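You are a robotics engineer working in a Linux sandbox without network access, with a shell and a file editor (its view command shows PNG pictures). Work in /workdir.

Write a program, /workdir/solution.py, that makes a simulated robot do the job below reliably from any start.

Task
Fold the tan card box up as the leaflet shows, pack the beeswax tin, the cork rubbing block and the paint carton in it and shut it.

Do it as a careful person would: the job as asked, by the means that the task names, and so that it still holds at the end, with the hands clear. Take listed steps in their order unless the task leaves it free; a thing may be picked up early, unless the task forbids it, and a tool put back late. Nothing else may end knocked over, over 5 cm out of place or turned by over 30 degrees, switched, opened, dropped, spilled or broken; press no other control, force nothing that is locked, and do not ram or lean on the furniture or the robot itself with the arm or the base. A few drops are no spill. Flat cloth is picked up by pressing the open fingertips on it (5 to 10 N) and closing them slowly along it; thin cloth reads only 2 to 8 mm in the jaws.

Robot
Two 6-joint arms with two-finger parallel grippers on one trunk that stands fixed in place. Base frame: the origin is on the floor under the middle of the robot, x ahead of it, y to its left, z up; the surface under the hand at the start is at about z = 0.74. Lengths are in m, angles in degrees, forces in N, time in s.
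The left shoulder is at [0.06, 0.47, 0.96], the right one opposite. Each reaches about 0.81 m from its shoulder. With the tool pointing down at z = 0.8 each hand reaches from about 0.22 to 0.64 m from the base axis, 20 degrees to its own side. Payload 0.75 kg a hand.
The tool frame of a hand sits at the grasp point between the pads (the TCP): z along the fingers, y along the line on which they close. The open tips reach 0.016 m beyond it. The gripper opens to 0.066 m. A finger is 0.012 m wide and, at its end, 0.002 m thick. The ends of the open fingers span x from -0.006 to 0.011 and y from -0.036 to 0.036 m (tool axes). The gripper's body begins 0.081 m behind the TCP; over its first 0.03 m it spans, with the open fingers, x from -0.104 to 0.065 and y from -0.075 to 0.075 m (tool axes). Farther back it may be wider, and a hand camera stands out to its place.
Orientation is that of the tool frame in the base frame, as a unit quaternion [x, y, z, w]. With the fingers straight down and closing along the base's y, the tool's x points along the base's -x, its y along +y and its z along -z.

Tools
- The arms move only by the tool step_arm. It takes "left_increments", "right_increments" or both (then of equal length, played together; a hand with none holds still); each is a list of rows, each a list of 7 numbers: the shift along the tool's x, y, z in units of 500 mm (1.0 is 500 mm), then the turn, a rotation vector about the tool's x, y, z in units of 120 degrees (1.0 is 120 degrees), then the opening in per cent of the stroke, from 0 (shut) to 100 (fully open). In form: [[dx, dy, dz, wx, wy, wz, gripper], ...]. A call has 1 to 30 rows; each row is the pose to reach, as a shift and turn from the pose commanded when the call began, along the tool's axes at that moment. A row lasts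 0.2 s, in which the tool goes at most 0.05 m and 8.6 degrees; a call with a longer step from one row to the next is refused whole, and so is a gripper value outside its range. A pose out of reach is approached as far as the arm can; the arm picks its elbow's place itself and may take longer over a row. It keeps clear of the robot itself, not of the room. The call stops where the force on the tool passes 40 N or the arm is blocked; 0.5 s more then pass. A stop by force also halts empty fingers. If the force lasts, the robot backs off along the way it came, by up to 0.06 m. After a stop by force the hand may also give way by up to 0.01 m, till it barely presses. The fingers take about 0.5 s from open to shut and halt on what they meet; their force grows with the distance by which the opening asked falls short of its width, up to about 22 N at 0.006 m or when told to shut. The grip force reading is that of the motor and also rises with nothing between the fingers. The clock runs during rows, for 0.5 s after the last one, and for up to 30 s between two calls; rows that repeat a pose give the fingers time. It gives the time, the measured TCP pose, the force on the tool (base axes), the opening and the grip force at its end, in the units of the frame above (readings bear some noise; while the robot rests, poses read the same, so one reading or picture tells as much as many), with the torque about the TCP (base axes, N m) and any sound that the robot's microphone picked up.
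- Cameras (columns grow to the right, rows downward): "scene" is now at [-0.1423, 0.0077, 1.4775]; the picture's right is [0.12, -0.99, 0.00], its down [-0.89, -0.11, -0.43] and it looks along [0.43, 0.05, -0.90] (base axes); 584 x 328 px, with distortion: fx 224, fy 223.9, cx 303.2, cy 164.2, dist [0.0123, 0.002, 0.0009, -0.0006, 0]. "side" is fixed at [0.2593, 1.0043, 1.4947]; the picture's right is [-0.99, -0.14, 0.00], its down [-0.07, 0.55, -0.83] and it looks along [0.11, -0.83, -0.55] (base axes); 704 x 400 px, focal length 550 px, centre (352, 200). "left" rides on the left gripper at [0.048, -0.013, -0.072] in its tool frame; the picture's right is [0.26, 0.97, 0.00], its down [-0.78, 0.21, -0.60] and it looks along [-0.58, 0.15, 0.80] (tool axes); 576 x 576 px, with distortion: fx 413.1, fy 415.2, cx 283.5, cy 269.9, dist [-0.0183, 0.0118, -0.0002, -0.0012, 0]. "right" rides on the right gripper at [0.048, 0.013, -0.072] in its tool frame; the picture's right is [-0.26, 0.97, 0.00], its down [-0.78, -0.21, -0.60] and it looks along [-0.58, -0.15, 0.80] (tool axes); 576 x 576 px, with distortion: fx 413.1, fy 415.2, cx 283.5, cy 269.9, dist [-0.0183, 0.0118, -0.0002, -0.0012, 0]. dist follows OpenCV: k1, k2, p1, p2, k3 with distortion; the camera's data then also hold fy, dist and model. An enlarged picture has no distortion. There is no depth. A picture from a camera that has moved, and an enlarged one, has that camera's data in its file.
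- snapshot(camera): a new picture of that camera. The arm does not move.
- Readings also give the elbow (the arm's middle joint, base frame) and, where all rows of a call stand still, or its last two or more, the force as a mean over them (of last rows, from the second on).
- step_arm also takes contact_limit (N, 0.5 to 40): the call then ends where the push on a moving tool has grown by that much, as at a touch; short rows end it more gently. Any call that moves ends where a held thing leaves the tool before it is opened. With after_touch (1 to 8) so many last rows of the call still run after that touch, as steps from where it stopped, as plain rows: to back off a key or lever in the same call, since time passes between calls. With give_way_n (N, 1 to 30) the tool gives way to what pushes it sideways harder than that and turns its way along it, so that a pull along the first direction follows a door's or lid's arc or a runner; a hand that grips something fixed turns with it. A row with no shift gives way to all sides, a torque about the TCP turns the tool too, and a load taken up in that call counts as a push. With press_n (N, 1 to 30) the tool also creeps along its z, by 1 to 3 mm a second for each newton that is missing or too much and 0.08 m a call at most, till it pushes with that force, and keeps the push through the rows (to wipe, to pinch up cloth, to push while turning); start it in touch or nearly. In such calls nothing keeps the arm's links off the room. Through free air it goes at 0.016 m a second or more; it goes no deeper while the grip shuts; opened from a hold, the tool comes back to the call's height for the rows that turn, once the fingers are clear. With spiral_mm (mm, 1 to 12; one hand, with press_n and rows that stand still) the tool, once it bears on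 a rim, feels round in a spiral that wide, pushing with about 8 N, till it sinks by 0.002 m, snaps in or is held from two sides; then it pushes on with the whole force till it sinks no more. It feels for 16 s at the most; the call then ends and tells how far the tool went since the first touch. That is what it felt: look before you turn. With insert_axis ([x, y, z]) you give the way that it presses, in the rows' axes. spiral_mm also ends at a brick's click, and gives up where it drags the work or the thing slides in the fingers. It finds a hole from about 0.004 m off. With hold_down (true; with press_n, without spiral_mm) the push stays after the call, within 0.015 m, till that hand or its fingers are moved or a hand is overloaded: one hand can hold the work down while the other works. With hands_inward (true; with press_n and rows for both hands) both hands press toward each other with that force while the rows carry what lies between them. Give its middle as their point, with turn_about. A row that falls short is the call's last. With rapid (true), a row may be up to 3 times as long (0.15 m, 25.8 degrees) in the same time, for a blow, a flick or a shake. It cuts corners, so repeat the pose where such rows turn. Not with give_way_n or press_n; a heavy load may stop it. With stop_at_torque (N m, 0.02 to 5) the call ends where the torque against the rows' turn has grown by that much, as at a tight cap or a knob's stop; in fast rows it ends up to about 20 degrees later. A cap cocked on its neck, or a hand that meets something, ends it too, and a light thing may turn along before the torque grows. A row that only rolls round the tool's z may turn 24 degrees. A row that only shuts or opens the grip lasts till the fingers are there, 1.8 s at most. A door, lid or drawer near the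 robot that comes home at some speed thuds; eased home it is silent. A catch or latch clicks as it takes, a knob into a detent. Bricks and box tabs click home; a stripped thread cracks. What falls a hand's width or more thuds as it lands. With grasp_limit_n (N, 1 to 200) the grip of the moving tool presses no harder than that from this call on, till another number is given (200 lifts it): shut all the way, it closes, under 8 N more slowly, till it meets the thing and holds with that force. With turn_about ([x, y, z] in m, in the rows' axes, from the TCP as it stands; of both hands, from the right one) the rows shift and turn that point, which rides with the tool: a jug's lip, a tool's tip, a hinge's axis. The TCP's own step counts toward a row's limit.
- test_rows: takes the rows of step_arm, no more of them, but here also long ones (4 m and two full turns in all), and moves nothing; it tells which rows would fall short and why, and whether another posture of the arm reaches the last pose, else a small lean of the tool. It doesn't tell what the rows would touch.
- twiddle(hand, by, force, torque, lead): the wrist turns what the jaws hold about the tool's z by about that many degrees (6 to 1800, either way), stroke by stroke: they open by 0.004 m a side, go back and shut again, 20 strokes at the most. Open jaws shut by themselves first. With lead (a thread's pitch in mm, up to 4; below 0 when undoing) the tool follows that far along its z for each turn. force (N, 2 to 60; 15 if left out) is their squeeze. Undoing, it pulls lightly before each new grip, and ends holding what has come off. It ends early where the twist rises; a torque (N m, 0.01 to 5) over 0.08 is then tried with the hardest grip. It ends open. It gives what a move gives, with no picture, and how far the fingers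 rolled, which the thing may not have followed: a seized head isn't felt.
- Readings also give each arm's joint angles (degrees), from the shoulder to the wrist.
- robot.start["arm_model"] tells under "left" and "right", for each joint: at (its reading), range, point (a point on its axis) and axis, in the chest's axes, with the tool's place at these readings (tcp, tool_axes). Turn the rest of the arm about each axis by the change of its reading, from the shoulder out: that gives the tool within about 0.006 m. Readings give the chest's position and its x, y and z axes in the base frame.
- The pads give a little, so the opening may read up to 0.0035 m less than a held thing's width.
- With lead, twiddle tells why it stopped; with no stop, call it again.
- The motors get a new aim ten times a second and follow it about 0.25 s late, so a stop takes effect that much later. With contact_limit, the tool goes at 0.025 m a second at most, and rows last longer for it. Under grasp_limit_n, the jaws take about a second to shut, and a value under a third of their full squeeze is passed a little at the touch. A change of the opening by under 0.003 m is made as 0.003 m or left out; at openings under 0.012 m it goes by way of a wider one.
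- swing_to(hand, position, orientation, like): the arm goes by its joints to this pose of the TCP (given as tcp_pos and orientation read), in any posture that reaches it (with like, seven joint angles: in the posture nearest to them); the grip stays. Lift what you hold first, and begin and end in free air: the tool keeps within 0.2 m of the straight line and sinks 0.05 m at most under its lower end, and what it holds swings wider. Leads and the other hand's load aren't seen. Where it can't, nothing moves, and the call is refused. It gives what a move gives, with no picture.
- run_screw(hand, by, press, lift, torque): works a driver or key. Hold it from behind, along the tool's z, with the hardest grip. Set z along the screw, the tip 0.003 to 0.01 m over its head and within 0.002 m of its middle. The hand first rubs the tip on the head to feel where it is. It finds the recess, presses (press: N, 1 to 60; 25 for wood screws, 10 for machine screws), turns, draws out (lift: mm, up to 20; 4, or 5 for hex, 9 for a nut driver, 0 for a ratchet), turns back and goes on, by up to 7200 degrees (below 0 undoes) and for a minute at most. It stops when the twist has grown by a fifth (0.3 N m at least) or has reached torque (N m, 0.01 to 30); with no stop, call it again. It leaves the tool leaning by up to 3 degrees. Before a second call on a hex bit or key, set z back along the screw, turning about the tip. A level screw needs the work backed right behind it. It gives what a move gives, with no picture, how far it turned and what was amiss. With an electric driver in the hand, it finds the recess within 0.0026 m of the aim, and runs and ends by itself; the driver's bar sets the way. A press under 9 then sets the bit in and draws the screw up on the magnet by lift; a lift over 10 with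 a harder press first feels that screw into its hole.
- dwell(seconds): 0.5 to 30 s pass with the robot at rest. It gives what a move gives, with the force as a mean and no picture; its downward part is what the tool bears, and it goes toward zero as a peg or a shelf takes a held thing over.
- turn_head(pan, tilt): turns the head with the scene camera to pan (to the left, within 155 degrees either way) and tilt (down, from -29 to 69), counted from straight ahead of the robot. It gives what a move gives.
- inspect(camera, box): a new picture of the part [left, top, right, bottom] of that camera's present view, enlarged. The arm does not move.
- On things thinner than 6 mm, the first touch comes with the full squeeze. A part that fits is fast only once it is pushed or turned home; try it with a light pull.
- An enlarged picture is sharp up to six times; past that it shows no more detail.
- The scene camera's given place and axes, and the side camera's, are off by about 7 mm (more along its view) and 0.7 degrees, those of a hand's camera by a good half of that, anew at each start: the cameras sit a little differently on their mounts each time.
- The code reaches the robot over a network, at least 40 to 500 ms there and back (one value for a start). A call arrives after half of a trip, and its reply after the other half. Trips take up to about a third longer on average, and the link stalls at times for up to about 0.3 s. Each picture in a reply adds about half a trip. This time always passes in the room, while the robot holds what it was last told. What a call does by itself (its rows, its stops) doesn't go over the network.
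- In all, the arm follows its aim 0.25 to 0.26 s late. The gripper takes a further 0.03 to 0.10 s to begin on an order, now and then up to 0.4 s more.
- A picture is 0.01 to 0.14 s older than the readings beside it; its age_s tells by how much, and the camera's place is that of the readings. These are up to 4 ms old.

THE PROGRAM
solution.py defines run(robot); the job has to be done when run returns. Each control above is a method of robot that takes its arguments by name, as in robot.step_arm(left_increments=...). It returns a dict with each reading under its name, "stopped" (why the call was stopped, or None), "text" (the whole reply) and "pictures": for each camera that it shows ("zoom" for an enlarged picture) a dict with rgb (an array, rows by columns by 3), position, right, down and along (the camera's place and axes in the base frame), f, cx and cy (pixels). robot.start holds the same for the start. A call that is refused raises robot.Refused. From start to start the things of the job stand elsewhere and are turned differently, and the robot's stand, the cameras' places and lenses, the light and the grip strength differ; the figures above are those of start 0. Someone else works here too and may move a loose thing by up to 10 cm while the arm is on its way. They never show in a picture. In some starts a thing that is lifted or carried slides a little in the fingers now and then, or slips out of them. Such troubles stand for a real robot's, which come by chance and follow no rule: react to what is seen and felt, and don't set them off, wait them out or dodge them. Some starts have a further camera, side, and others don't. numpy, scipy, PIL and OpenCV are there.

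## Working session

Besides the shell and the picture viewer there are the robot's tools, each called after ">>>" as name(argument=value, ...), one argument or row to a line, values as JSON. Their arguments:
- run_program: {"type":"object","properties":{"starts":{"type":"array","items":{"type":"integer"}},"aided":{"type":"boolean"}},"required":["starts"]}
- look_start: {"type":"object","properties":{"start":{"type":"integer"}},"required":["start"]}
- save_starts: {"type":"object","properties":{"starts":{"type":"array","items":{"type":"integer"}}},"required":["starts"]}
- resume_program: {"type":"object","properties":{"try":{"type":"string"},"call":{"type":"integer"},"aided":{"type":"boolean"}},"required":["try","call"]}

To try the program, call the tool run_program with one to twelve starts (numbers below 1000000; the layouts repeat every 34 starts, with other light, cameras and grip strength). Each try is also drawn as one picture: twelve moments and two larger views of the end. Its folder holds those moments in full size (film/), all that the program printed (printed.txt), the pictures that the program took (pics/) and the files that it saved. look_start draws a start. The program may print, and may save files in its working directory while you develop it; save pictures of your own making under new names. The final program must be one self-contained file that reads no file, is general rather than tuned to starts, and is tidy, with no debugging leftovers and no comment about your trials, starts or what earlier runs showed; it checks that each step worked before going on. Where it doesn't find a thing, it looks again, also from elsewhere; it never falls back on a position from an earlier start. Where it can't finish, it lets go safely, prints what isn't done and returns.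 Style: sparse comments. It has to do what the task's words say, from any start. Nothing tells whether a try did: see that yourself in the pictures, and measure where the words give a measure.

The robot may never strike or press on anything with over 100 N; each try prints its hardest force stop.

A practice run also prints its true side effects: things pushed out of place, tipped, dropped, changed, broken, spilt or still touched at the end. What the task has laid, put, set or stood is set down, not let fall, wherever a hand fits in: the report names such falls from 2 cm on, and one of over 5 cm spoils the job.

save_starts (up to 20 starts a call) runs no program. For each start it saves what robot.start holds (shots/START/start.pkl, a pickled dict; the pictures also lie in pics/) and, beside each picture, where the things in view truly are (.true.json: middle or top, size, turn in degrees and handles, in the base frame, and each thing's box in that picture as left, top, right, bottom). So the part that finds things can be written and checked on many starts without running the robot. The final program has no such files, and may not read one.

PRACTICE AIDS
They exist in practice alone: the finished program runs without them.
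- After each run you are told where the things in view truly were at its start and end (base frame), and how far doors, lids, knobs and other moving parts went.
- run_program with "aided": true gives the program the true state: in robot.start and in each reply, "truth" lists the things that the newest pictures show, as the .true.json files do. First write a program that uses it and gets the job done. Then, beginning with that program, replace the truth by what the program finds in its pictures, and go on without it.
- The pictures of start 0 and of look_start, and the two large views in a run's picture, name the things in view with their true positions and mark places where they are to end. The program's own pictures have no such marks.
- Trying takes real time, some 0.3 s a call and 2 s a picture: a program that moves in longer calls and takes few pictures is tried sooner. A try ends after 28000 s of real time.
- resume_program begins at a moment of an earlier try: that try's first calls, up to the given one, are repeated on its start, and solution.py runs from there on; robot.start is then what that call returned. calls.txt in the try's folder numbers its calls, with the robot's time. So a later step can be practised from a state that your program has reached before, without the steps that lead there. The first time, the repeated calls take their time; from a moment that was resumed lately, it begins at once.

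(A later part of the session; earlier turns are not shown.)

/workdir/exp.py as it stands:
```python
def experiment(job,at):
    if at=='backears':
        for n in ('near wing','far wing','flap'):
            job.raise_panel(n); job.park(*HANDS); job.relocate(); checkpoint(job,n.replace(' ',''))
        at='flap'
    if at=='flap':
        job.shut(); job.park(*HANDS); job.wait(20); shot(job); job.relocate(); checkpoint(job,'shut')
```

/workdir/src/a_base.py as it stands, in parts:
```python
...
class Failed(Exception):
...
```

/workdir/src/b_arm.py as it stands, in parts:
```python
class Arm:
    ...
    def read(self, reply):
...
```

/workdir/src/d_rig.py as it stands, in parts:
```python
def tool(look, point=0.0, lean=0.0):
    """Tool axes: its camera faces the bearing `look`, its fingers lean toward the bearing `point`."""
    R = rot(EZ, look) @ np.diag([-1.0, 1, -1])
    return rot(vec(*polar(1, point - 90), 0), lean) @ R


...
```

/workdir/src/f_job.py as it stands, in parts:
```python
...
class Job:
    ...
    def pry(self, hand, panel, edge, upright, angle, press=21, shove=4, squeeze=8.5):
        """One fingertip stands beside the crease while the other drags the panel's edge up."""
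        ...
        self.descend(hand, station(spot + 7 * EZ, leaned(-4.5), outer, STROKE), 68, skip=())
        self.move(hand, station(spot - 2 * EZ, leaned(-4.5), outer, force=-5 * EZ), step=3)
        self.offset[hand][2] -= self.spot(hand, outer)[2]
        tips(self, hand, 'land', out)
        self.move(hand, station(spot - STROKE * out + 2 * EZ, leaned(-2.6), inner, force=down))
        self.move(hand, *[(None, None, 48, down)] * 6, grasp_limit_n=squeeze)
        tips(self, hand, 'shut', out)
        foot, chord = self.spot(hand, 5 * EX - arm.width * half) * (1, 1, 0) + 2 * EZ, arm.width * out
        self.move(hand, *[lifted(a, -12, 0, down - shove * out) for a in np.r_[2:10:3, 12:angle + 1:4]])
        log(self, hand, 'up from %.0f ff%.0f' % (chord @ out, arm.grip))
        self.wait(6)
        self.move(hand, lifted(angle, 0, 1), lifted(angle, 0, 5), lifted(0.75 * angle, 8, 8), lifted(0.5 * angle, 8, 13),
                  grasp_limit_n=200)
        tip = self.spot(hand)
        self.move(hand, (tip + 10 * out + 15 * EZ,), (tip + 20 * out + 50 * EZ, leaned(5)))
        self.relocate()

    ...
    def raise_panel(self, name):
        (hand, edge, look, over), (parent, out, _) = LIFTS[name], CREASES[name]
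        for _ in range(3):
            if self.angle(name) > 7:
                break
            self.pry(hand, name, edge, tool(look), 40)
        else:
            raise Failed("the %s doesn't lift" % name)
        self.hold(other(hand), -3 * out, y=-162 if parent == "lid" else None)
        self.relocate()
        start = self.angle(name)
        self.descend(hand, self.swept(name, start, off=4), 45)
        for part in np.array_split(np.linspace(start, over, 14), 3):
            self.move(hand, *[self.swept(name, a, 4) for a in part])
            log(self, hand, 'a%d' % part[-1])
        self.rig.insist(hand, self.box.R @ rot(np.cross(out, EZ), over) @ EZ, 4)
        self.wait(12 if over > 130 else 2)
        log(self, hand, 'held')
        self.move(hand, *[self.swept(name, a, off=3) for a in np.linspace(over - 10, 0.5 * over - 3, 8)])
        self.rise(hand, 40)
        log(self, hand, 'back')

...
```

```bash
cd /workdir && cat src/c_vision.py src/e_survey.py devkit.py build.py dry.py p.sh last.sh
```

```text
class View:
    """An undistorted picture with its camera's pose."""

    def __init__(self, pic):
        self.f = vec(pic["f"], pic.get("fy", pic["f"]))
        self.c = vec(pic["cx"], pic["cy"])
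        self.rgb = np.ascontiguousarray(pic["rgb"])
        if pic.get("dist") is not None:
            K = np.array([[self.f[0], 0, self.c[0]], [0, self.f[1], self.c[1]], [0, 0, 1]])
            self.rgb = cv2.undistort(self.rgb, K, vec(*pic["dist"]))
        axes = np.column_stack([pic["right"], pic["down"], pic["along"]])
        self.given = vec(*pic["position"]) * 1000, Rotation.from_matrix(axes).as_matrix()
        self.pose = self.given
        im = cv2.GaussianBlur(self.rgb.astype(np.float32), (0, 0), 0.8)
        top = im.max(2)
        self.tan = im[..., 0] - im[..., 2]
        grey = ((top - im.min(2) < 0.24 * top) | (top < 25)).astype(np.uint8)
        self.hidden = cv2.dilate(cv2.morphologyEx(grey, cv2.MORPH_OPEN, np.ones((11, 11))), np.ones((7, 7)))

    def pixels(self, P, pose=None):
        p, R = pose or self.pose
        d = (np.atleast_2d(P) - p) @ R
        return self.c + self.f * d[:, :2] / np.maximum(d[:, 2:], 1)

    def on_plane(self, uv, z):
        p, R = self.pose
        uv = np.atleast_2d(uv)
        rays = np.c_[(uv - self.c) / self.f, np.ones(len(uv))] @ R.T
        return p + rays * ((z - p[2]) / rays[:, 2:])

    def sample(self, image, uv, outside, order=1):
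        return map_coordinates(image, [uv[..., 1], uv[..., 0]], order=order, cval=outside)

    def across(self, edges, pose=None):
        """The pixels of edge points, and the edges' normals in the picture."""
        P, T, N = edges
        u = self.pixels(P, pose)
        t = self.pixels(P + T, pose) - u
        n = self.pixels(P + N, pose) - u
        t /= np.linalg.norm(t, axis=1, keepdims=True) + 1e-9
        n -= t * (n * t).sum(1, keepdims=True)
        return u, n / (np.linalg.norm(n, axis=1, keepdims=True) + 1e-9)

    def silhouette(self, box, angles, skip=()):
        """The edges, in the box frame, at which the folded box stands out against the table."""
        mask = np.zeros(self.tan.shape, np.uint8)
        for slab in slabs(angles):
            cv2.fillConvexPoly(mask, cv2.convexHull(np.int32(self.pixels(box.world(slab)) * 16)), 1, shift=4)
        P, T = map(np.vstack, zip(*(folded_rim(panel, angles, z) for panel in PANELS if panel not in skip
                                    for z in (0, CARD))))
        N = np.cross(T, P - box.local(self.pose[0]))
        N /= np.linalg.norm(N, axis=1, keepdims=True)
        edges = np.array([np.r_[P, P], np.r_[T, T], np.r_[N, -N]])
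        u, n = self.across(box.edges(edges))
        free = [self.sample(mask, u + n * k, 1, 0) == 0 for k in (1.6, 3, 5)]
        return edges[:, np.all(free, 0)]

    def find_edges(self, edges, reach, pose=None):
        """Where the card ends near these edge points: their indices, pixels and normals."""
        (p, R), P = pose or self.pose, edges[0]
        u, n = self.across(edges, pose)
        s = np.arange(-reach - 1, reach + 1.01, 0.5)
        S = u[:, None] + n[:, None] * s[None, :, None]
        v, hidden = self.sample(self.tan, S, np.nan), self.sample(self.hidden, S, 1, 0)
        g = np.nan_to_num(v[:, :-4] - v[:, 4:]) * (hidden[:, 2:-2] == 0)
        i, k = np.arange(len(P)), g.argmax(1)
        ok = (g[i, k] > 10) & (k > 0) & (k < g.shape[1] - 1) & ((P - p) @ R[:, 2] > 30)
        k = np.clip(k, 1, g.shape[1] - 2)
        bend = np.minimum(g[i, k - 1] - 2 * g[i, k] + g[i, k + 1], -1e-6)
        off = s[2:-2][k] + np.clip(0.25 * (g[i, k - 1] - g[i, k + 1]) / bend, -0.5, 0.5)
        return i[ok], (u + n * off[:, None])[ok], n[ok]

    def align(self, edges, reaches, turn=(0, 0, 0), spread=(8, 0.06)):
        """The camera pose that lays the edge points on the picture, and how many fit."""
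        p, R = self.pose
        pivot = p + 100 * R[:, 2]

        def moved(x):
            Q = expm(R @ x[3:])
            return pivot + Q @ (p - pivot) + x[:3], Q @ R

        x = np.r_[0.0, 0, 0, turn]
        for reach in reaches:
            i, uv, n = self.find_edges(edges, reach, moved(x))
            weight = max(reach / 8, 0.5) / np.repeat(spread, 3)
            fit = least_squares(
                lambda y: np.r_[((self.pixels(edges[0][i], moved(y)) - uv) * n).sum(1), y * weight], x,
                loss="cauchy", f_scale=max(reach / 6, 0.7), x_scale=[1] * 3 + [0.01] * 3, max_nfev=12)
            x = fit.x
        return moved(x), int((np.abs(fit.fun[:-6]) < 1).sum())


def colour_masks(rgb):
    r, g, b = np.moveaxis(rgb.astype(np.float32) + 1, -1, 0)
    return (r > 1.3 * b) & (r > 1.03 * g) & (r < 1.55 * g) & (r > 45), (g > 1.15 * r) & (b > r * 0.95)


class Survey:
    """Finds the blank and uses it as the target that ties cameras and arms together."""

    def __init__(self, rig):
        self.rig = rig
        self.blank = blank_edges()
        self.head_fix = np.zeros(6)
        self.head = None

    def aim_head(self, pan=0, tilt=52):
        self.rig.take(self.rig.robot.turn_head(pan=pan, tilt=tilt))
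        self.head = self.rig.look("scene")

    def fixed(self, pose, fix):
        p, R = pose
        return p + R @ fix[:3], R @ expm(fix[3:])

    def zoom(self, points):
        """An enlarged head camera picture that takes in these points."""
        uv = self.head.pixels(points)
        height, width = self.head.rgb.shape[:2]
        half = max(np.ptp(uv[:, 0]) + 12, (np.ptp(uv[:, 1]) + 12) * width / height, width / 6) / 2
        half = vec(half, half * height / width)
        middle = (uv.min(0) + uv.max(0)) / 2
        box = np.clip(np.r_[middle - half, middle + half], 0, (width, height) * 2)
        view = View(self.rig.robot.inspect(camera="scene", box=[int(v) for v in box])["pictures"]["zoom"])
        view.pose = self.fixed(view.given, self.head_fix)
        return view

    def table_view(self):
        return self.zoom([(x, y, TABLE) for x in (200, 700) for y in (-500, 430)])

    def search(self, view, angles, near=None):
        """The rough place at which the box's shape best explains the picture."""
        xs, ys = np.arange(0, 760, 3.0), np.arange(-660, 560, 3.0)
        grid = np.stack([*np.meshgrid(xs, ys, indexing="ij"), np.full((len(xs), len(ys)), TABLE)], -1)
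        uv = view.pixels(grid.reshape(-1, 3)).reshape(len(xs), len(ys), 2).astype(np.float32)
        card, table = (m.astype(np.float32) for m in colour_masks(cv2.remap(view.rgb, uv, None, cv2.INTER_LINEAR)))
        near, reach, swing = (near, 130, 30) if near else (Place(335, 0, 0), 260, 60)
        far = np.linalg.norm(grid - near.o, axis=2) > reach
        best, parts = (-1, None), slabs(angles)
        for yaw in near.yaw + np.arange(-swing, swing + 1, 3):
            inside = np.zeros((251, 251), np.uint8)
            for slab in parts:
                shadow = view.on_plane(view.pixels(Place(near.x, near.y, yaw).world(slab)), TABLE) - near.o
                cv2.fillConvexPoly(inside, cv2.convexHull(np.int32(shadow[:, 1::-1] / 3 + 125.5)), 1)
            outer = np.float32(cv2.dilate(inside, np.ones((9, 9))) - inside)
            inner = np.float32(inside - cv2.erode(inside, np.ones((9, 9))))
            score = cv2.filter2D(card - table, -1, 0.3 * inner / inner.sum() + 0.2 * np.float32(inside) / inside.sum())
            score += cv2.filter2D(table - 0.5 * card, -1, 0.5 * outer / outer.sum()) - far
            i, j = np.unravel_index(score.argmax(), score.shape)
            if score[i, j] > best[0]:
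                best = score[i, j], Place(xs[i], ys[j], yaw)
        return best[1]

    def track(self, view, box, angles, skip=(), reaches=(8, 5, 3, 2)):
        """The box's place from its outline, and the share of the outline in view that fits."""
        x, edges = vec(box.x, box.y, box.yaw), view.silhouette(box, angles, skip)
        for reach in reaches:
            i, uv, n = view.find_edges(Place(*x).edges(edges), reach)
            if len(i) < 30:
                return box, 0
            fit = least_squares(lambda y: ((view.pixels(Place(*y).world(edges[0, i])) - uv) * n).sum(1), x,
                                loss="cauchy", f_scale=max(reach / 5, 0.7))
            x = fit.x
        shown = view.sample(view.hidden, view.pixels(Place(*x).world(edges[0])), 1, 0) == 0
        return Place(*x), np.sum(np.abs(fit.fun) < 1.2) / max(shown.sum(), 60)

    def find_blank(self):
        view = self.table_view()
        box, share = self.track(view, self.search(view, {}), {})
        return box if share > 0.4 else None

    def hand_pose(self, arm, shot, calib):
        q, lever, offset, turn = shot
        tip, R, _ = arm.true_fk(q, calib, lever)
        return tip + R @ (offset + calib[9:12]), R @ expm(calib[12:]) @ turn

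    def hand_view(self, hand):
        arm, view = self.rig.arms[hand], self.rig.look(hand)
        p, R, J = arm.fk(arm.q)
        view.shot = arm.q, J[2], R.T @ (view.given[0] - p) - TIP * EZ, R.T @ view.given[1]
        view.pose = self.hand_pose(arm, view.shot, arm.calib)
        return view

    def adjust(self, views, box, guess):
        """Joint offsets, camera mounts and the blank's place that agree with all pictures."""
        arms = self.rig.arms
        arm_spread = np.r_[np.radians([1, 1.2, 1.5, 2.5, 2.5, 2.5, 2, 2, 2]), 3, 3, 3, [0.005] * 3]
        spread = np.r_[arm_spread, arm_spread, 5, 5, 7, [0.01] * 3, 10, 10, 1]
        prior = np.r_[np.zeros(36), guess.x, guess.y, guess.yaw]
        part = {"left": slice(0, 15), "right": slice(15, 30), "scene": slice(30, 36)}

        def pose(name, view, x):
            if name == "scene":
                return self.fixed(view.given, x[part[name]])
            return self.hand_pose(arms[name], view.shot, x[part[name]])

        def misfit(k, x):
            (name, view), (i, uv, n) = views[k], found[k]
            return ((view.pixels(Place(*x[36:]).world(self.blank[0, i]), pose(name, view, x)) - uv) * n).sum(1)

        found = [v.find_edges(box.edges(self.blank), 3) for _, v in views]
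        x = np.r_[arms["left"].calib, arms["right"].calib, self.head_fix, box.x, box.y, box.yaw]
        for scale in (50, 10, 3, 1, 1, 1):
            H, g = np.eye(39), (x - prior) / spread
            for k, (name, _) in enumerate(views):
                r, J = misfit(k, x), np.zeros((len(found[k][0]), 39))
                for j in np.r_[part[name], 36:39]:
                    J[:, j] = (misfit(k, x + 0.01 * spread * np.eye(39)[j]) - r) / 0.01
                w = 0.06 / (1 + (r / scale) ** 2)
                H, g = H + J.T @ (J * w[:, None]), g + J.T @ (w * r)
            x = x - spread * np.linalg.solve(H, g)
        arms["left"].calib, arms["right"].calib, self.head_fix = x[:15], x[15:30], x[30:36]
        return Place(*x[36:]), [float(np.mean(np.abs(misfit(k, x)) < 1.5)) for k in range(len(views))]

import pickle,base64,copy,traceback,time
np.set_printoptions(precision=1,suppress=True,linewidth=200)
SHORT={'left side':'LS','right side':'RS','left front ear':'LFE','right front ear':'RFE','left back ear':'LBE','right back ear':'RBE','front wall':'FW','wall top':'WT','inner wall':'IW','back wall':'BW','lid':'LID','lid flap':'FL','left lid wing':'LW','right lid wing':'RW'}
def tr(r): return {t['name']:t for t in r.get('truth') or []}
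SAID={}
def tstr(r,full=False):
    t=tr(r); b=t.get('tan card box'); d={}
    if b: d['box']='%d,%d,%d,%.0f%s'%(*[round(v*1000) for v in b['centre']],(b['yaw']%360)-180,' TILT%s'%b['tilt'] if b.get('tilt') else '')
    d.update({v:'%d'%round(t['tan card box '+k]['now']) for k,v in SHORT.items() if 'tan card box '+k in t})
    out=' '.join('%s=%s'%(k,v) for k,v in d.items() if (v!='0' if full else SAID.get(k,'0')!=v)); SAID.update(d)
    return out
KNOWN={}
class Counted:
    def __init__(s,robot,n): s._r=robot; s.n=n; s.start=robot.start; s.Refused=robot.Refused; s.last=robot.start
    def __getattr__(s,k):
        def f(**kw):
            s.n+=1; s.last=getattr(s._r,k)(**kw); KNOWN.update(tr(s.last))
            for l in s.last.get('text','').splitlines():
                if any(w in l for w in('sound','heard','click','thud','microphone')): print('   ',l[:150])
            return s.last
        return f
def pl(v): return ('Place',v.x,v.y,v.yaw) if isinstance(v,Place) else type(v)(pl(x) for x in v) if type(v) in(tuple,list) else {k:pl(x) for k,x in v.items()} if type(v) is dict else v
def unpl(v): return Place(*v[1:]) if type(v) is tuple and v and isinstance(v[0],str) and v[0]=='Place' else type(v)(unpl(x) for x in v) if type(v) in(tuple,list) else {k:unpl(x) for k,x in v.items()} if type(v) is dict else v
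def plain(o,skip): return {k:pl(v) for k,v in o.__dict__.items() if k not in skip and not callable(v)}
def unplain(o,d):
    for k,v in d.items(): setattr(o,k,unpl(v))
def checkpoint(job,name):
    job.rig.take(job.rig.robot.dwell(seconds=0.5))
    sv=job.survey
    ck=dict(known=KNOWN,clicks=job.rig.clicks,calls=job.rig.robot.n,name=name,job=plain(job,('rig','survey')),arms={h:plain(a,()) for h,a in job.rig.arms.items()},survey=plain(sv,('rig','head','blank')),
            head=sv.head and dict(f=sv.head.f,c=sv.head.c,given=sv.head.given,pose=sv.head.pose,shape=sv.head.rgb.shape))
    pickle.dump(ck,open(f'ck_{name}.pkl','wb')); print('== checkpoint',name,ck['calls'],'t%.0f'%job.rig.reply['clock'],tstr(job.rig.reply,True))
def make(robot):
    if STATE is None: return Job(Counted(robot,0)),None
    ck=pickle.loads(base64.b64decode(STATE))
    KNOWN.update(ck.get('known',{})); job=Job.__new__(Job); rig=job.rig=Rig.__new__(Rig); rig.robot=Counted(robot,ck['calls']); rig.arms={}; rig.reply=robot.start; rig.carrying=False; rig.clicks=ck.get('clicks',0)
    for h in HANDS: rig.arms[h]=Arm.__new__(Arm); unplain(rig.arms[h],ck['arms'][h])
    job.survey=Survey(rig); unplain(job.survey,ck['survey']); job.holder='right'; job.offset={h:np.zeros(3) for h in HANDS}; unplain(job,ck['job'])
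    v=job.survey.head=View.__new__(View); v.__dict__.update(ck['head']); v.rgb=np.zeros(v.shape,np.uint8)
    return job,ck['name']
def log(job,h,tag=''):
    a=job.rig.arms[h]; r=job.rig.reply
    f=lambda v:','.join('%d'%round(x) for x in v); print(tag,h[0],f(job.box.local(a.goal[0]+job.offset[h])),'m',f(job.rig.miss(h)@job.box.R),'w%.0f'%a.width,'F',f(np.array(r[h+'_contact_force'])@job.box.R),tstr(r))
def shot(job,pts=None,cam='side'):
    b=job.box; pts=b.world(pts if pts is not None else [(x,y,z) for x in(-150,150) for y in(-200,200) for z in(0,100)])
    if cam=='scene': return job.survey.zoom(pts)
    if not hasattr(job.rig,'side'): job.rig.side=job.rig.look('side')
    uv=job.rig.side.pixels(pts); m=(uv.min(0)+uv.max(0))/2; hw=max(np.ptp(uv[:,0]),np.ptp(uv[:,1])*1.76,118)/2; hw=vec(hw,hw/1.76)
    job.rig.robot.inspect(camera='side',box=[int(v) for v in np.clip(np.r_[m-hw,m+hw],0,(704,400)*2)])
def run(robot):
    job,at=make(robot)
    try: experiment(job,at)
    except Failed as e: print('FAILED',e,[f'{f.name}:{f.lineno}' for f in traceback.extract_tb(e.__traceback__)][1:4],tstr(job.rig.reply))
    except Exception: traceback.print_exc(file=__import__('sys').stdout)
    pickle.dump(REC,open('rec.pkl','wb')); print('\n'*1500)
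def jerr(job,h):
    a=job.rig.arms[h]; q=a.q.copy()
    for _ in range(8):
        p,R,J=a.fk(q); q=q+np.linalg.solve(J,np.r_[a.aim[0]-p,logm(a.aim[1]@R.T)])
    r=job.rig.reply
    return dict(aim=q,q=a.q.copy(),J=a.fk(a.q)[2],w=np.r_[r[h+'_contact_force'],r[h+'_torque']])
REC=[]
_send=Rig.send
def send(self,aims,**o):
    q0={h:self.arms[h].q.copy() for h in aims}; _send(self,aims,**o); ok=True
    class J: rig=self
    if ok:
        for h in aims: REC.append(dict(jerr(J,h),h=h,q0=q0[h],way=self.arms[h].way.copy(),want=self.arms[h].wanted if hasattr(self.arms[h],'wanted') else None,bias=self.arms[h].bias.copy(),tip=self.arms[h].pose()[0]))
    return ok
Rig.send=send

LONG={'far':'left','near':'right'}
FULL={'front':'front wall','top':'wall top','inner':'inner wall','back':'back wall','lid':'lid','flap':'lid flap'}
def true_name(n):
    if n in FULL: return 'tan card box '+FULL[n]
    a,b=n.split(' ',1); return 'tan card box %s %s'%(LONG[a],'lid wing' if b=='wing' else b)
def true_angle(job,n): return KNOWN.get(true_name(n),{}).get('now',0)
Job.angle=true_angle

NREC=[0]
def record(job,view,angles=None,tag=''):
    NREC[0]+=1
    pickle.dump(dict(jpg=cv2.imencode('.png',view.rgb)[1],f=view.f,c=view.c,pose=view.pose,box=pl(job.box),angles={n:true_angle(job,n) for n in CREASES},truth=dict(KNOWN),seen=list(tr(job.rig.robot.last)),tag=tag),open('view%02d.pkl'%NREC[0],'wb'))

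def said(job,box,share):
    b=KNOWN.get('tan card box'); t=tstr(job.rig.reply)
    e=np.array([box.x-b['centre'][0]*1000,box.y-b['centre'][1]*1000,(box.yaw-b['yaw'])%360-180]) if b else 0*EX
    if share<0.7 or np.abs(e-getattr(job,'off',e)).max()>2.0 or not hasattr(job,'off'): print('reloc',box,'err',e,'%.2f'%share,t)
    elif t: print('   ',t)
    if not hasattr(job,'off'): job.off=e

def tips(job,h,tag,out):
    a=job.rig.arms[h]; R=a.pose()[1]; s=np.sign(R[:,1]@job.box.R@out)
    o,i=[job.spot(h,(5,k*s*a.width/2,0)) for k in(1,-1)]
    print('  ',tag,'w%.1f g%.0f in %.1f,%.1f out %.1f,%.1f'%(a.width,a.grip,i@out,i[2],o@out,o[2]),'F',np.round(job.rig.reply[h+'_contact_force']),tstr(job.rig.reply))
def sighted(job,h,v,e,pose,n,shift):
    print('   sight',h[0],n,shift@job.box.R)
    im=v.rgb.copy()
    for P,c in((v.pose,(255,0,0)),(pose,(0,255,0))):
        for u in v.pixels(e[0],P):
            if np.abs(u).max()<2000: cv2.circle(im,tuple(int(x) for x in u),1,c,-1)
    NREC[0]+=1; cv2.imwrite('hand%02d.jpg'%NREC[0],im[...,::-1]); record(job,v,tag='hand')
"""build.py exp.py [run checkpoint] : assemble a development solution.py"""
import sys,glob,pickle,base64
src=''.join(open(f).read() for f in sorted(glob.glob('/workdir/src/*.py')))
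state=None
if len(sys.argv)>3:
    run=glob.glob(f'/workdir/runs/{sys.argv[2]}*')[0]
    ck=pickle.load(open(f'{run}/ck_{sys.argv[3]}.pkl','rb')); state=base64.b64encode(pickle.dumps(ck)).decode()
    print('try',run.split('/')[-1],'call',ck['calls'])
open('/workdir/solution.py','w').write(src+'\nSTATE=%r\n'%state+open('/workdir/devkit.py').read()+open(sys.argv[1]).read())
"""Dry run of solution.py on an ideal robot: catches errors, prints clearances."""
import runpy,pickle,sys,os,io,contextlib,numpy as np,itertools
from scipy.spatial import cKDTree
from scipy.spatial.transform import Rotation
os.makedirs('/tmp/dry',exist_ok=True); os.chdir('/tmp/dry')
src=open('/workdir/solution.py').read(); S={'__name__':'sol'}; exec(compile(src,'solution.py','exec'),S)
start=pickle.load(open(f'/workdir/shots/{sys.argv[1] if len(sys.argv)>1 else 4}/start.pkl','rb'))
def block(x,y,h,d=7):
    g=[np.linspace(a,b,max(2,int((b-a)/d)+1)) for a,b in(x,y,h)]
    P=np.array(list(itertools.product(*g))); m=np.zeros(len(P),bool)
    for k in range(3): m|=(P[:,k]==g[k][0])|(P[:,k]==g[k][-1])
    return P[m]*(1,1,-1)
def cloud(hand,gap):
    s=-1 if hand=='left' else 1
    B=[block((-25,25),(-77,77),(90,115)),block((-37,30),(-40,40),(90,115)),block((30,65),(s*13-22,s*13+22),(85,107)),block((-117,-65),(-25,25),(108,153)),block((-65,-30),(-20,20),(115,135)),block((-30,30),(-35,35),(115,225))]
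    F=[(x,sg*(gap/2+y),-h) for sg in(1,-1) for h in np.arange(0,90,4) for x in np.linspace(np.interp(h,(0,50,70,90),(0,-20,-27,-27)),np.interp(h,(0,50,70,90),(10,21,31,31)),5) for y in(min(h*.105,8),min(1.5+h*.47,36))]
    return np.vstack(B),np.array(F)
class Refused(Exception): pass
class Fake:
    Refused=Refused
    def __init__(s): s.start=dict(start); s.job=None; s.n=0
    def reply(s):
        r=dict(start); r['stopped']=None; r['truth']=[]; r['text']=''
        for h,a in s.job.rig.arms.items():
            q=getattr(a,'wanted',a.q); p,R,_=a.fk(q)
            r[h+'_tcp_pos']=p/1000; r[h+'_orientation']=Rotation.from_matrix(R).as_quat(); r[h+'_joint angles']=np.insert(np.degrees(q),2,0); r[h+'_gripper_width']=(a.gap+(5 if 40<a.gap<60 and a.gap!=45 else 0))/1000; r[h+'_finger_force']=10.*(a.gap<60)
        return r
    def __getattr__(s,k):
        def f(**kw):
            r=s.reply(); r['pictures']={**start['pictures'],'zoom':start['pictures']['scene']}; return r
        return f
fake=Fake(); _make=S['make']
def make(r):
    job,at=_make(r); fake.job=job; return job,at
S['make']=make
def arm_pts(a,q):
    R,t,pts=np.eye(3),np.zeros(3),[]
    for ax,c,d in zip(a.axes,a.points,q-a.at):
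        pts.append(R@c+t); Q=S['expm'](ax*d); t,R=t+R@(c-Q@c),R@Q
    return np.vstack([np.linspace(pts[2],pts[4],20)])
BAD={}
_play=S['Rig'].play
def play(self,paths,**o):
    n=max(map(len,paths.values())); worst={}; qs={h:a.q for h,a in self.arms.items()}
    for k in range(n):
        C={}
        for h,a in self.arms.items():
            tip,R,gap=paths[h][min(k,len(paths[h])-1)][:3] if h in paths else (*a.goal,a.gap)
            qs[h],miss=a.ik(tip,R,qs[h]); B,F=cloud(h,gap); C[h]=(B@R.T+tip,F@R.T+tip,arm_pts(a,qs[h]))
            if h in paths:
                A=np.vstack(C[h][:2])
                for key,v in(('deck',np.maximum(A[:,0]-177,A[:,2]-830).min()),('table',C[h][0][:,2].min()-740),('reach',25-miss*20),('elbow',np.degrees(np.abs(np.c_[qs[h],qs[h]]-a.range).min())+10)): worst[h[0]+key]=min(worst.get(h[0]+key,999),v)
        L,Rr=np.vstack(C['left'][:2]),np.vstack(C['right'][:2])
        d=min(cKDTree(L).query(Rr)[0].min(),cKDTree(L).query(C['right'][2])[0].min()-32,cKDTree(Rr).query(C['left'][2])[0].min()-32)
        worst['hands']=min(worst.get('hands',999),d)
    bad={k:round(float(v)) for k,v in worst.items() if v<15}
    if bad:
        import traceback
        key=' '.join([f'{f.name}:{f.lineno}' for f in traceback.extract_stack() if f.filename=='solution.py' and f.name not in('run','move')][-3:])
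        for k,v in bad.items(): BAD.setdefault(key,{})[k]=min(v,BAD.get(key,{}).get(k,99))
    return _play(self,paths,**o)
S['Rig'].play=play
S['Survey'].track=lambda self,view,box,*a:(box,0.9)
S['record']=lambda *a,**k:None
S['Job'].sight=lambda *a,**k:None
CNT={}
def ang(job,n):
    CNT[n]=CNT.get(n,0)+1
    if sys._getframe(1).f_code.co_name=='shut': return 60 if n=='flap' else 0 if CNT.setdefault('s',[]).append(1) or len(CNT['s'])<3 else 14
    return 0 if CNT[n]==1 and sys._getframe(1).f_code.co_name in('raise_panel','fold_front') or ' ear' in n else 88 if 'side' in n and sys._getframe(1).f_code.co_name!='raise_panel' else 16
S['Job'].angle=ang
exec(open('/workdir/drystubs.py').read(),S) if os.path.exists('/workdir/drystubs.py') else 0
out=io.StringIO()
with contextlib.redirect_stdout(out): S['run'](fake)
t=out.getvalue().strip()
print(t[t.index('FAILED'):] if 'FAILED' in t else t[t.index('Traceback'):][-900:] if 'Traceback' in t else 'dry ok, %d lines'%len(t.splitlines()))

for k,v in BAD.items(): print(' !',v,k)
#!/bin/bash
# print the log of the newest run (or the one given)
d=$(ls -d /workdir/runs/${1:-0}* | tail -1); echo $d; grep -v '^$' $d/printed.txt | cut -c1-${2:-190}
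#!/bin/bash
# montage of the newest run's pictures: cols width pattern [run]
d=$(ls -d /workdir/runs/${4:-0}* | tail -1); python3 /workdir/mont.py $1 $2 $(ls $d/pics/*.png | grep -v '/000_' | grep -E "${3:-.}" | tail -${N:-30})
```

>>> resume_program(
  try="050_start7",
  call=258,
  aided=true,
)

```text
start 7: the program ran to its end; ended at 549 s after 42 calls; force stops 0; side effects: none; picture: runs/052_start7/film.png
truly, at the start (base frame, m): tan card box middle [0.382, -0.002, 0.741], turned -179.0 degrees; beeswax tin middle [0.594, -0.267, 0.75], turned 9.0 degrees; tan card box inside top [0.382, -0.004, 0.743], turned -179.0 degrees; cork rubbing block middle [0.614, -0.112, 0.75], turned 108.0 degrees; paint carton middle [0.589, 0.057, 0.75], turned -151.0 degrees; tan card box front wall middle [0.38, 0.109, 0.741], turned to -0.0 degrees (shut 90.0, open 0.0); tan card box wall top middle [0.38, 0.137, 0.741], turned to -0.0 degrees (shut 90.0, open 0.0); tan card box right front ear middle [0.264, 0.108, 0.741], turned to -0.0 degrees (shut 90.0, open 0.0); tan card box right side middle [0.266, -0.005, 0.741], turned to 0.0 degrees (shut 90.0, open 0.0); tan card box inner wall middle [0.379, 0.164, 0.741], turned to -0.0 degrees (shut 90.0, open 0.0); tan card box left front ear middle [0.496, 0.112, 0.741], turned to -0.0 degrees (shut 90.0, open 0.0); tan card box left side middle [0.499, 0.0, 0.741], turned to 0.0 degrees (shut 90.0, open 0.0); tan card box back wall middle [0.385, -0.114, 0.741], turned to -0.0 degrees (shut 90.0, open 0.0); tan card box right lid wing middle [0.281, -0.225, 0.741], turned to 0.0 degrees (shut 90.0, open 0.0); tan card box right back ear middle [0.269, -0.115, 0.741], turned to 0.0 degrees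 (shut 90.0, open 0.0); tan card box lid middle [0.387, -0.22, 0.741], turned to 0.0 degrees (shut 90.0, open 0.0)
truly, at the end (base frame, m): tan card box middle [0.377, 0.053, 0.742], turned -179.0 degrees; beeswax tin middle [0.594, -0.267, 0.75], turned 9.0 degrees; tan card box inside top [0.377, 0.051, 0.743], turned -179.0 degrees; cork rubbing block middle [0.614, -0.112, 0.75], turned 108.0 degrees; paint carton middle [0.589, 0.057, 0.75], turned -151.0 degrees; tan card box right lid wing middle [0.277, -0.17, 0.748], turned to 19.0 degrees (shut 90.0, open 0.0); tan card box lid middle [0.382, -0.165, 0.741], turned to 0.0 degrees (shut 90.0, open 0.0); tan card box lid flap middle [0.385, -0.266, 0.742], turned to 0.4 degrees (shut 90.0, open 0.0); tan card box right back ear middle [0.315, -0.034, 0.767], turned to 84.9 degrees (shut 90.0, open 0.0); tan card box back wall middle [0.38, -0.059, 0.742], turned to -0.0 degrees (shut 90.0, open 0.0); tan card box left lid wing middle [0.488, -0.165, 0.742], turned to 0.3 degrees (shut 90.0, open 0.0); tan card box left back ear middle [0.444, -0.029, 0.767], turned to 89.9 degrees (shut 90.0, open 0.0); tan card box right side middle [0.285, 0.051, 0.766], turned to 88.9 degrees (shut 90.0, open 0.0); tan card box wall top middle [0.375, 0.136, 0.791], turned to 83.5 degrees (shut 90.0, open 0.0); tan card box left side middle [0.469, 0.055, 0.766], turned to 88.9 degrees (shut 90.0, open 0.0); tapered walnut key middle [0.582, 0.395, 0.757], turned -90.0 degrees
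truly, parts that move: tan card box front wall turns from 90 (shut) to 0 (open) degrees: -0 at the start, -0 to 89.4 on the way, 89.4 at the end; tan card box wall top turns from 90 (shut) to 0 (open) degrees: -0 at the start, -0 to 83.5 on the way, 83.5 at the end; tan card box right front ear turns from 90 (shut) to 0 (open) degrees: -0 at the start, -0 to -0 on the way, -0 at the end; tan card box right side turns from 90 (shut) to 0 (open) degrees: 0 at the start, 0 to 88.9 on the way, 88.9 at the end; tan card box inner wall turns from 90 (shut) to 0 (open) degrees: -0 at the start, -0 to 95.6 on the way, 95.6 at the end; tan card box left front ear turns from 90 (shut) to 0 (open) degrees: -0 at the start, -0 to -0 on the way, -0 at the end; tan card box left side turns from 90 (shut) to 0 (open) degrees: 0 at the start, 0 to 88.9 on the way, 88.9 at the end; tan card box back wall turns from 90 (shut) to 0 (open) degrees: -0 at the start, -0.4 to -0 on the way, -0 at the end
    box=374,47,742,1 WT=84 IW=96
   sight r 51 [5.5 1.7 3.1]
   land w65.9 g0 in 65.4,5.3 out 131.1,0.0 F [-2. -2. 15.] LS=89 RS=89 LBE=90 RBE=85
   shut w60.2 g6 in 70.9,2.1 out 131.1,-0.4 F [-6. -4. 24.] box=373,47,742,0
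up from 60 ff0 r -97,-255,14 m 5,-1,-3 w43 F -7,-4,16 box=372,47,742,0
    box=375,49,742,1
   sight r 57 [5.8 1.8 2. ]
   land w65.9 g0 in 63.6,5.7 out 129.2,0.0 F [-2. -1. 12.] 
   shut w57.8 g8 in 70.9,2.4 out 128.6,-0.2 F [-4. -1. 20.] box=374,49,742,1
up from 58 ff0 r -96,-255,14 m 4,-1,-2 w43 F -8,-5,19 box=373,49,742,1
    box=377,51,742,1 RW=1
   sight r 56 [5.3 1.6 2. ]
   land w63.8 g2 in 67.7,4.8 out 131.3,0.1 F [-2. -6. 24.] 
   shut w56.3 g5 in 72.8,2.4 out 129.1,-0.0 F [-6. -3. 25.] box=375,51,742,1
up from 56 ff8 r -97,-257,14 m 0,0,0 w53 F -14,-7,24 RW=40
    box=377,53,742,1 RW=19
FAILED the near wing doesn't lift ['experiment:1078', 'raise_panel:803']
```

```bash
cd /workdir && python3 - <<'E'
s=open('src/f_job.py').read()
s=s.replace("""        for _ in range(3):
            if self.angle(name) > 7:
                break
            self.pry(hand, name, edge, tool(look), 40)
        else:
            raise Failed("the %s doesn't lift" % name)
""","""        for _ in range(6):
            if self.angle(name) > 7:
                break
            self.pry(hand, name, edge, tool(look), 40)
        else:
            raise Failed("the %s doesn't lift" % name)
""")
s=s.replace("np.r_[2:10:3, 12:angle + 1:4]","np.r_[0.3:3.1:0.3, 4, 5, 7, 9, 12:angle + 1:4]")
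open('src/f_job.py','w').write(s)
E
python3 build.py exp.py 050 backears && python3 dry.py
```

```text
try 050_start7 call 258
dry ok, 38 lines
```

>>> resume_program(
  try="050_start7",
  call=258,
  aided=true,
)

```text
start 7: the program ran to its end; ended at 788 s after 172 calls; force stops 1, the hardest at 40 N; side effects: kit roll is still touched; picture: runs/053_start7/film.png
truly, at the start (base frame, m): tan card box middle [0.382, -0.002, 0.741], turned -179.0 degrees; beeswax tin middle [0.594, -0.267, 0.75], turned 9.0 degrees; tan card box inside top [0.382, -0.004, 0.743], turned -179.0 degrees; cork rubbing block middle [0.614, -0.112, 0.75], turned 108.0 degrees; paint carton middle [0.589, 0.057, 0.75], turned -151.0 degrees; tan card box front wall middle [0.38, 0.109, 0.741], turned to -0.0 degrees (shut 90.0, open 0.0); tan card box wall top middle [0.38, 0.137, 0.741], turned to -0.0 degrees (shut 90.0, open 0.0); tan card box right front ear middle [0.264, 0.108, 0.741], turned to -0.0 degrees (shut 90.0, open 0.0); tan card box right side middle [0.266, -0.005, 0.741], turned to 0.0 degrees (shut 90.0, open 0.0); tan card box inner wall middle [0.379, 0.164, 0.741], turned to -0.0 degrees (shut 90.0, open 0.0); tan card box left front ear middle [0.496, 0.112, 0.741], turned to -0.0 degrees (shut 90.0, open 0.0); tan card box left side middle [0.499, 0.0, 0.741], turned to 0.0 degrees (shut 90.0, open 0.0); tan card box back wall middle [0.385, -0.114, 0.741], turned to -0.0 degrees (shut 90.0, open 0.0); tan card box right lid wing middle [0.281, -0.225, 0.741], turned to 0.0 degrees (shut 90.0, open 0.0); tan card box right back ear middle [0.269, -0.115, 0.741], turned to 0.0 degrees (shut 90.0, open 0.0); tan card box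 lid middle [0.387, -0.22, 0.741], turned to 0.0 degrees (shut 90.0, open 0.0)
truly, at the end (base frame, m): tan card box middle [0.376, 0.059, 0.741], turned 180.0 degrees; beeswax tin middle [0.594, -0.267, 0.75], turned 9.0 degrees; tan card box inside top [0.376, 0.057, 0.743], turned 180.0 degrees; cork rubbing block middle [0.614, -0.112, 0.75], turned 108.0 degrees; paint carton middle [0.589, 0.057, 0.75], turned -151.0 degrees; tan card box wall top middle [0.376, 0.142, 0.79], turned to 89.9 degrees (shut 90.0, open 0.0); tan card box lid flap middle [0.375, -0.249, 0.759], turned to 60.4 degrees (shut 90.0, open 0.0); tan card box front wall middle [0.376, 0.146, 0.766], turned to 90.3 degrees (shut 90.0, open 0.0); tan card box inner wall middle [0.376, 0.138, 0.766], turned to 89.2 degrees (shut 90.0, open 0.0); tan card box lid middle [0.375, -0.158, 0.741], turned to -0.0 degrees (shut 90.0, open 0.0); tan card box left side middle [0.467, 0.059, 0.766], turned to 89.3 degrees (shut 90.0, open 0.0); tan card box right side middle [0.284, 0.059, 0.766], turned to 89.3 degrees (shut 90.0, open 0.0); tan card box left lid wing middle [0.46, -0.162, 0.76], turned to 95.3 degrees (shut 90.0, open 0.0); tan card box right lid wing middle [0.288, -0.161, 0.761], turned to 89.4 degrees (shut 90.0, open 0.0); tan card box left back ear middle [0.44, -0.024, 0.766], turned to 89.8 degrees (shut 90.0, open 0.0); tan card box right back ear middle [0.311, -0.026, 0.766], turned to 84.7 degrees (shut 90.0, open 0.0)
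truly, parts that move: tan card box front wall turns from 90 (shut) to 0 (open) degrees: -0 at the start, -0 to 90.4 on the way, 90.3 at the end; tan card box wall top turns from 90 (shut) to 0 (open) degrees: -0 at the start, -0 to 89.9 on the way, 89.9 at the end; tan card box right front ear turns from 90 (shut) to 0 (open) degrees: -0 at the start, -0 to -0 on the way, -0 at the end; tan card box right side turns from 90 (shut) to 0 (open) degrees: 0 at the start, 0 to 89.3 on the way, 89.3 at the end; tan card box inner wall turns from 90 (shut) to 0 (open) degrees: -0 at the start, -0 to 95.6 on the way, 89.2 at the end; tan card box left front ear turns from 90 (shut) to 0 (open) degrees: -0 at the start, -0 to -0 on the way, -0 at the end; tan card box left side turns from 90 (shut) to 0 (open) degrees: 0 at the start, 0 to 89.3 on the way, 89.3 at the end; tan card box back wall turns from 90 (shut) to 0 (open) degrees: -0 at the start, -0.2 to -0 on the way, -0 at the end
L=1 LW=95 RW=89
   sight r 57 [3.7 2.  1.4]
   land w65.9 g0 in 273.7,5.4 out 339.4,0.0 F [-2. -2. 18.] 
   shut w61.3 g8 in 276.4,2.8 out 337.6,-0.1 F [-5. -4. 21.] box=376,53,741,0 FL=0
up from 61 ff6 r 4,-303,13 m 0,0,1 w57 F -7,-14,23 box=376,53,742,0 FL=38
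    box=376,58,742,0 FL=19
a46 r 5,-290,27 m 1,3,0 w66 F -1,-4,-10 LID=1 FL=46
a81 r 5,-272,37 m 1,1,0 w66 F -5,-8,-4 FL=77
a110 r 5,-259,36 m 0,0,0 w66 F -5,-10,3 LID=0 FL=105
held r 5,-259,36 m 0,1,0 w66 F -6,-9,1 FL=108
back r 6,-290,68 m -1,1,-1 w66 F -1,-1,-6 FL=60
    box=375,59,742,0
== checkpoint flap 414 t765 box=375,59,742,0 FW=89 WT=84 IW=96 FL=60 LW=95 RW=89
   sight l 94 [-1.7  0.7 -0.5]
stands l 5,79,56 m 1,0,2 w10 F -5,2,17 box=375,59,741,0 FW=90 WT=85 IW=94
lifted r 0,-179,202 m 1,-2,5 w0 F -8,-6,-2 box=376,59,741,0 WT=90 IW=90
let go r 0,-343,82 m 0,1,1 w0 F 2,1,3 
FAILED stopped in row 6 (right hand): the force on the tool passed its limit at 40 N (the reading ['experiment:1081', 'shut:935', 'move:674'] IW=89
```

```bash
cd /workdir && ./p.sh
```

```text
/workdir/runs/053_start7
    box=374,47,742,1 WT=84 IW=96
   sight r 49 [4.5 1.6 1.9]
   land w65.9 g0 in 66.1,5.0 out 131.8,0.0 F [-6. -9. 16.] LS=89 RS=89 LBE=90 RBE=85
   shut w60.5 g5 in 70.7,2.2 out 131.2,-0.3 F [-6. -2. 26.] box=373,47,742,0
up from 60 ff0 r -97,-255,14 m 4,0,-2 w46 F -9,-6,19 box=372,47,742,0 RW=1
    box=375,50,742,1
   sight r 54 [5.1 1.3 1.7]
   land w65.9 g2 in 65.0,5.2 out 130.7,0.0 F [-3. -4. 22.] 
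   shut w59.4 g6 in 71.2,2.2 out 130.6,-0.3 F [-9. -8. 28.] box=374,49,742,1
up from 59 ff8 r -97,-256,14 m 0,0,0 w54 F -15,-9,26 RW=39
    box=377,51,742,1 RW=19
a59 r -73,-250,33 m 0,1,-2 w66 F 4,7,-9 box=376,51,742,2 RW=54
a109 r -47,-250,38 m -1,2,0 w66 F -12,-6,4 RW=101
a150 r -31,-250,26 m 1,2,0 w66 F -9,-4,6 RW=149
held r -31,-250,26 m 2,2,-1 w66 F -5,-3,4 RW=150
back r -67,-249,76 m 1,2,-1 w66 F -2,0,-7 RW=90
    box=375,53,742,1 FW=89
== checkpoint nearwing 306 t570 box=375,53,742,1 FW=89 WT=84 IW=96 RW=90
   sight r 63 [3.7 3.8 2. ]
   land w65.0 g0 in 65.4,5.1 out 130.2,0.0 F [-2. -3. 12.] 
   shut w62.6 g7 in 66.0,2.6 out 128.6,-0.3 F [ 6.  2. 20.] box=376,53,742,2
up from 63 ff0 r 93,-255,14 m -5,0,-1 w47 F 3,4,22 
    box=374,53,742,1
   sight r 68 [3.8 3.7 1.4]
   land w65.4 g0 in 66.6,4.7 out 131.8,0.0 F [-1. -1. 12.] 
   shut w61.4 g10 in 66.0,2.8 out 127.4,0.1 F [-3. -2. 16.] 
up from 61 ff0 r 92,-253,14 m -6,0,-1 w46 F 4,3,22 box=374,54,742,1 LW=2
    box=373,54,742,1 FL=1 LW=3
   sight r 74 [4.  3.8 2.1]
   land w65.3 g0 in 65.9,5.1 out 131.0,0.0 F [-5. -4. 13.] 
   shut w62.1 g9 in 66.6,2.4 out 128.6,-0.1 F [ 4.  1. 20.] RW=89
up from 62 ff5 r 93,-255,14 m -1,0,1 w58 F 9,4,19 LW=43
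    box=372,55,742,1 LW=21
    box=372,54,742,1
a60 r 72,-250,34 m -1,0,-2 w66 F 17,6,-6 box=373,54,742,1 LW=62
a110 r 47,-250,38 m 3,-1,-2 w66 F 17,4,-3 box=375,53,742,0 LW=101
a150 r 31,-250,26 m 4,0,1 w66 F 10,1,5 LW=140
held r 31,-250,26 m -1,0,-5 w66 F 2,0,5 LW=160
back r 67,-250,75 m -1,-1,-3 w66 F -1,-1,-5 LW=95
    box=375,54,742,0
== checkpoint farwing 375 t699 box=375,54,742,0 FW=89 WT=84 IW=96 FL=1 LW=95 RW=89
   sight r 57 [3.7 2.  1.4]
   land w65.9 g0 in 273.7,5.4 out 339.4,0.0 F [-2. -2. 18.] 
   shut w61.3 g8 in 276.4,2.8 out 337.6,-0.1 F [-5. -4. 21.] box=376,53,741,0 FL=0
up from 61 ff6 r 4,-303,13 m 0,0,1 w57 F -7,-14,23 box=376,53,742,0 FL=38
    box=376,58,742,0 FL=19
a46 r 5,-290,27 m 1,3,0 w66 F -1,-4,-10 LID=1 FL=46
a81 r 5,-272,37 m 1,1,0 w66 F -5,-8,-4 FL=77
a110 r 5,-259,36 m 0,0,0 w66 F -5,-10,3 LID=0 FL=105
held r 5,-259,36 m 0,1,0 w66 F -6,-9,1 FL=108
back r 6,-290,68 m -1,1,-1 w66 F -1,-1,-6 FL=60
    box=375,59,742,0
== checkpoint flap 414 t765 box=375,59,742,0 FW=89 WT=84 IW=96 FL=60 LW=95 RW=89
   sight l 94 [-1.7  0.7 -0.5]
stands l 5,79,56 m 1,0,2 w10 F -5,2,17 box=375,59,741,0 FW=90 WT=85 IW=94
lifted r 0,-179,202 m 1,-2,5 w0 F -8,-6,-2 box=376,59,741,0 WT=90 IW=90
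let go r 0,-343,82 m 0,1,1 w0 F 2,1,3 
FAILED stopped in row 6 (right hand): the force on the tool passed its limit at 40 N (the reading ['experiment:1081', 'shut:935', 'move:674'] IW=89
```

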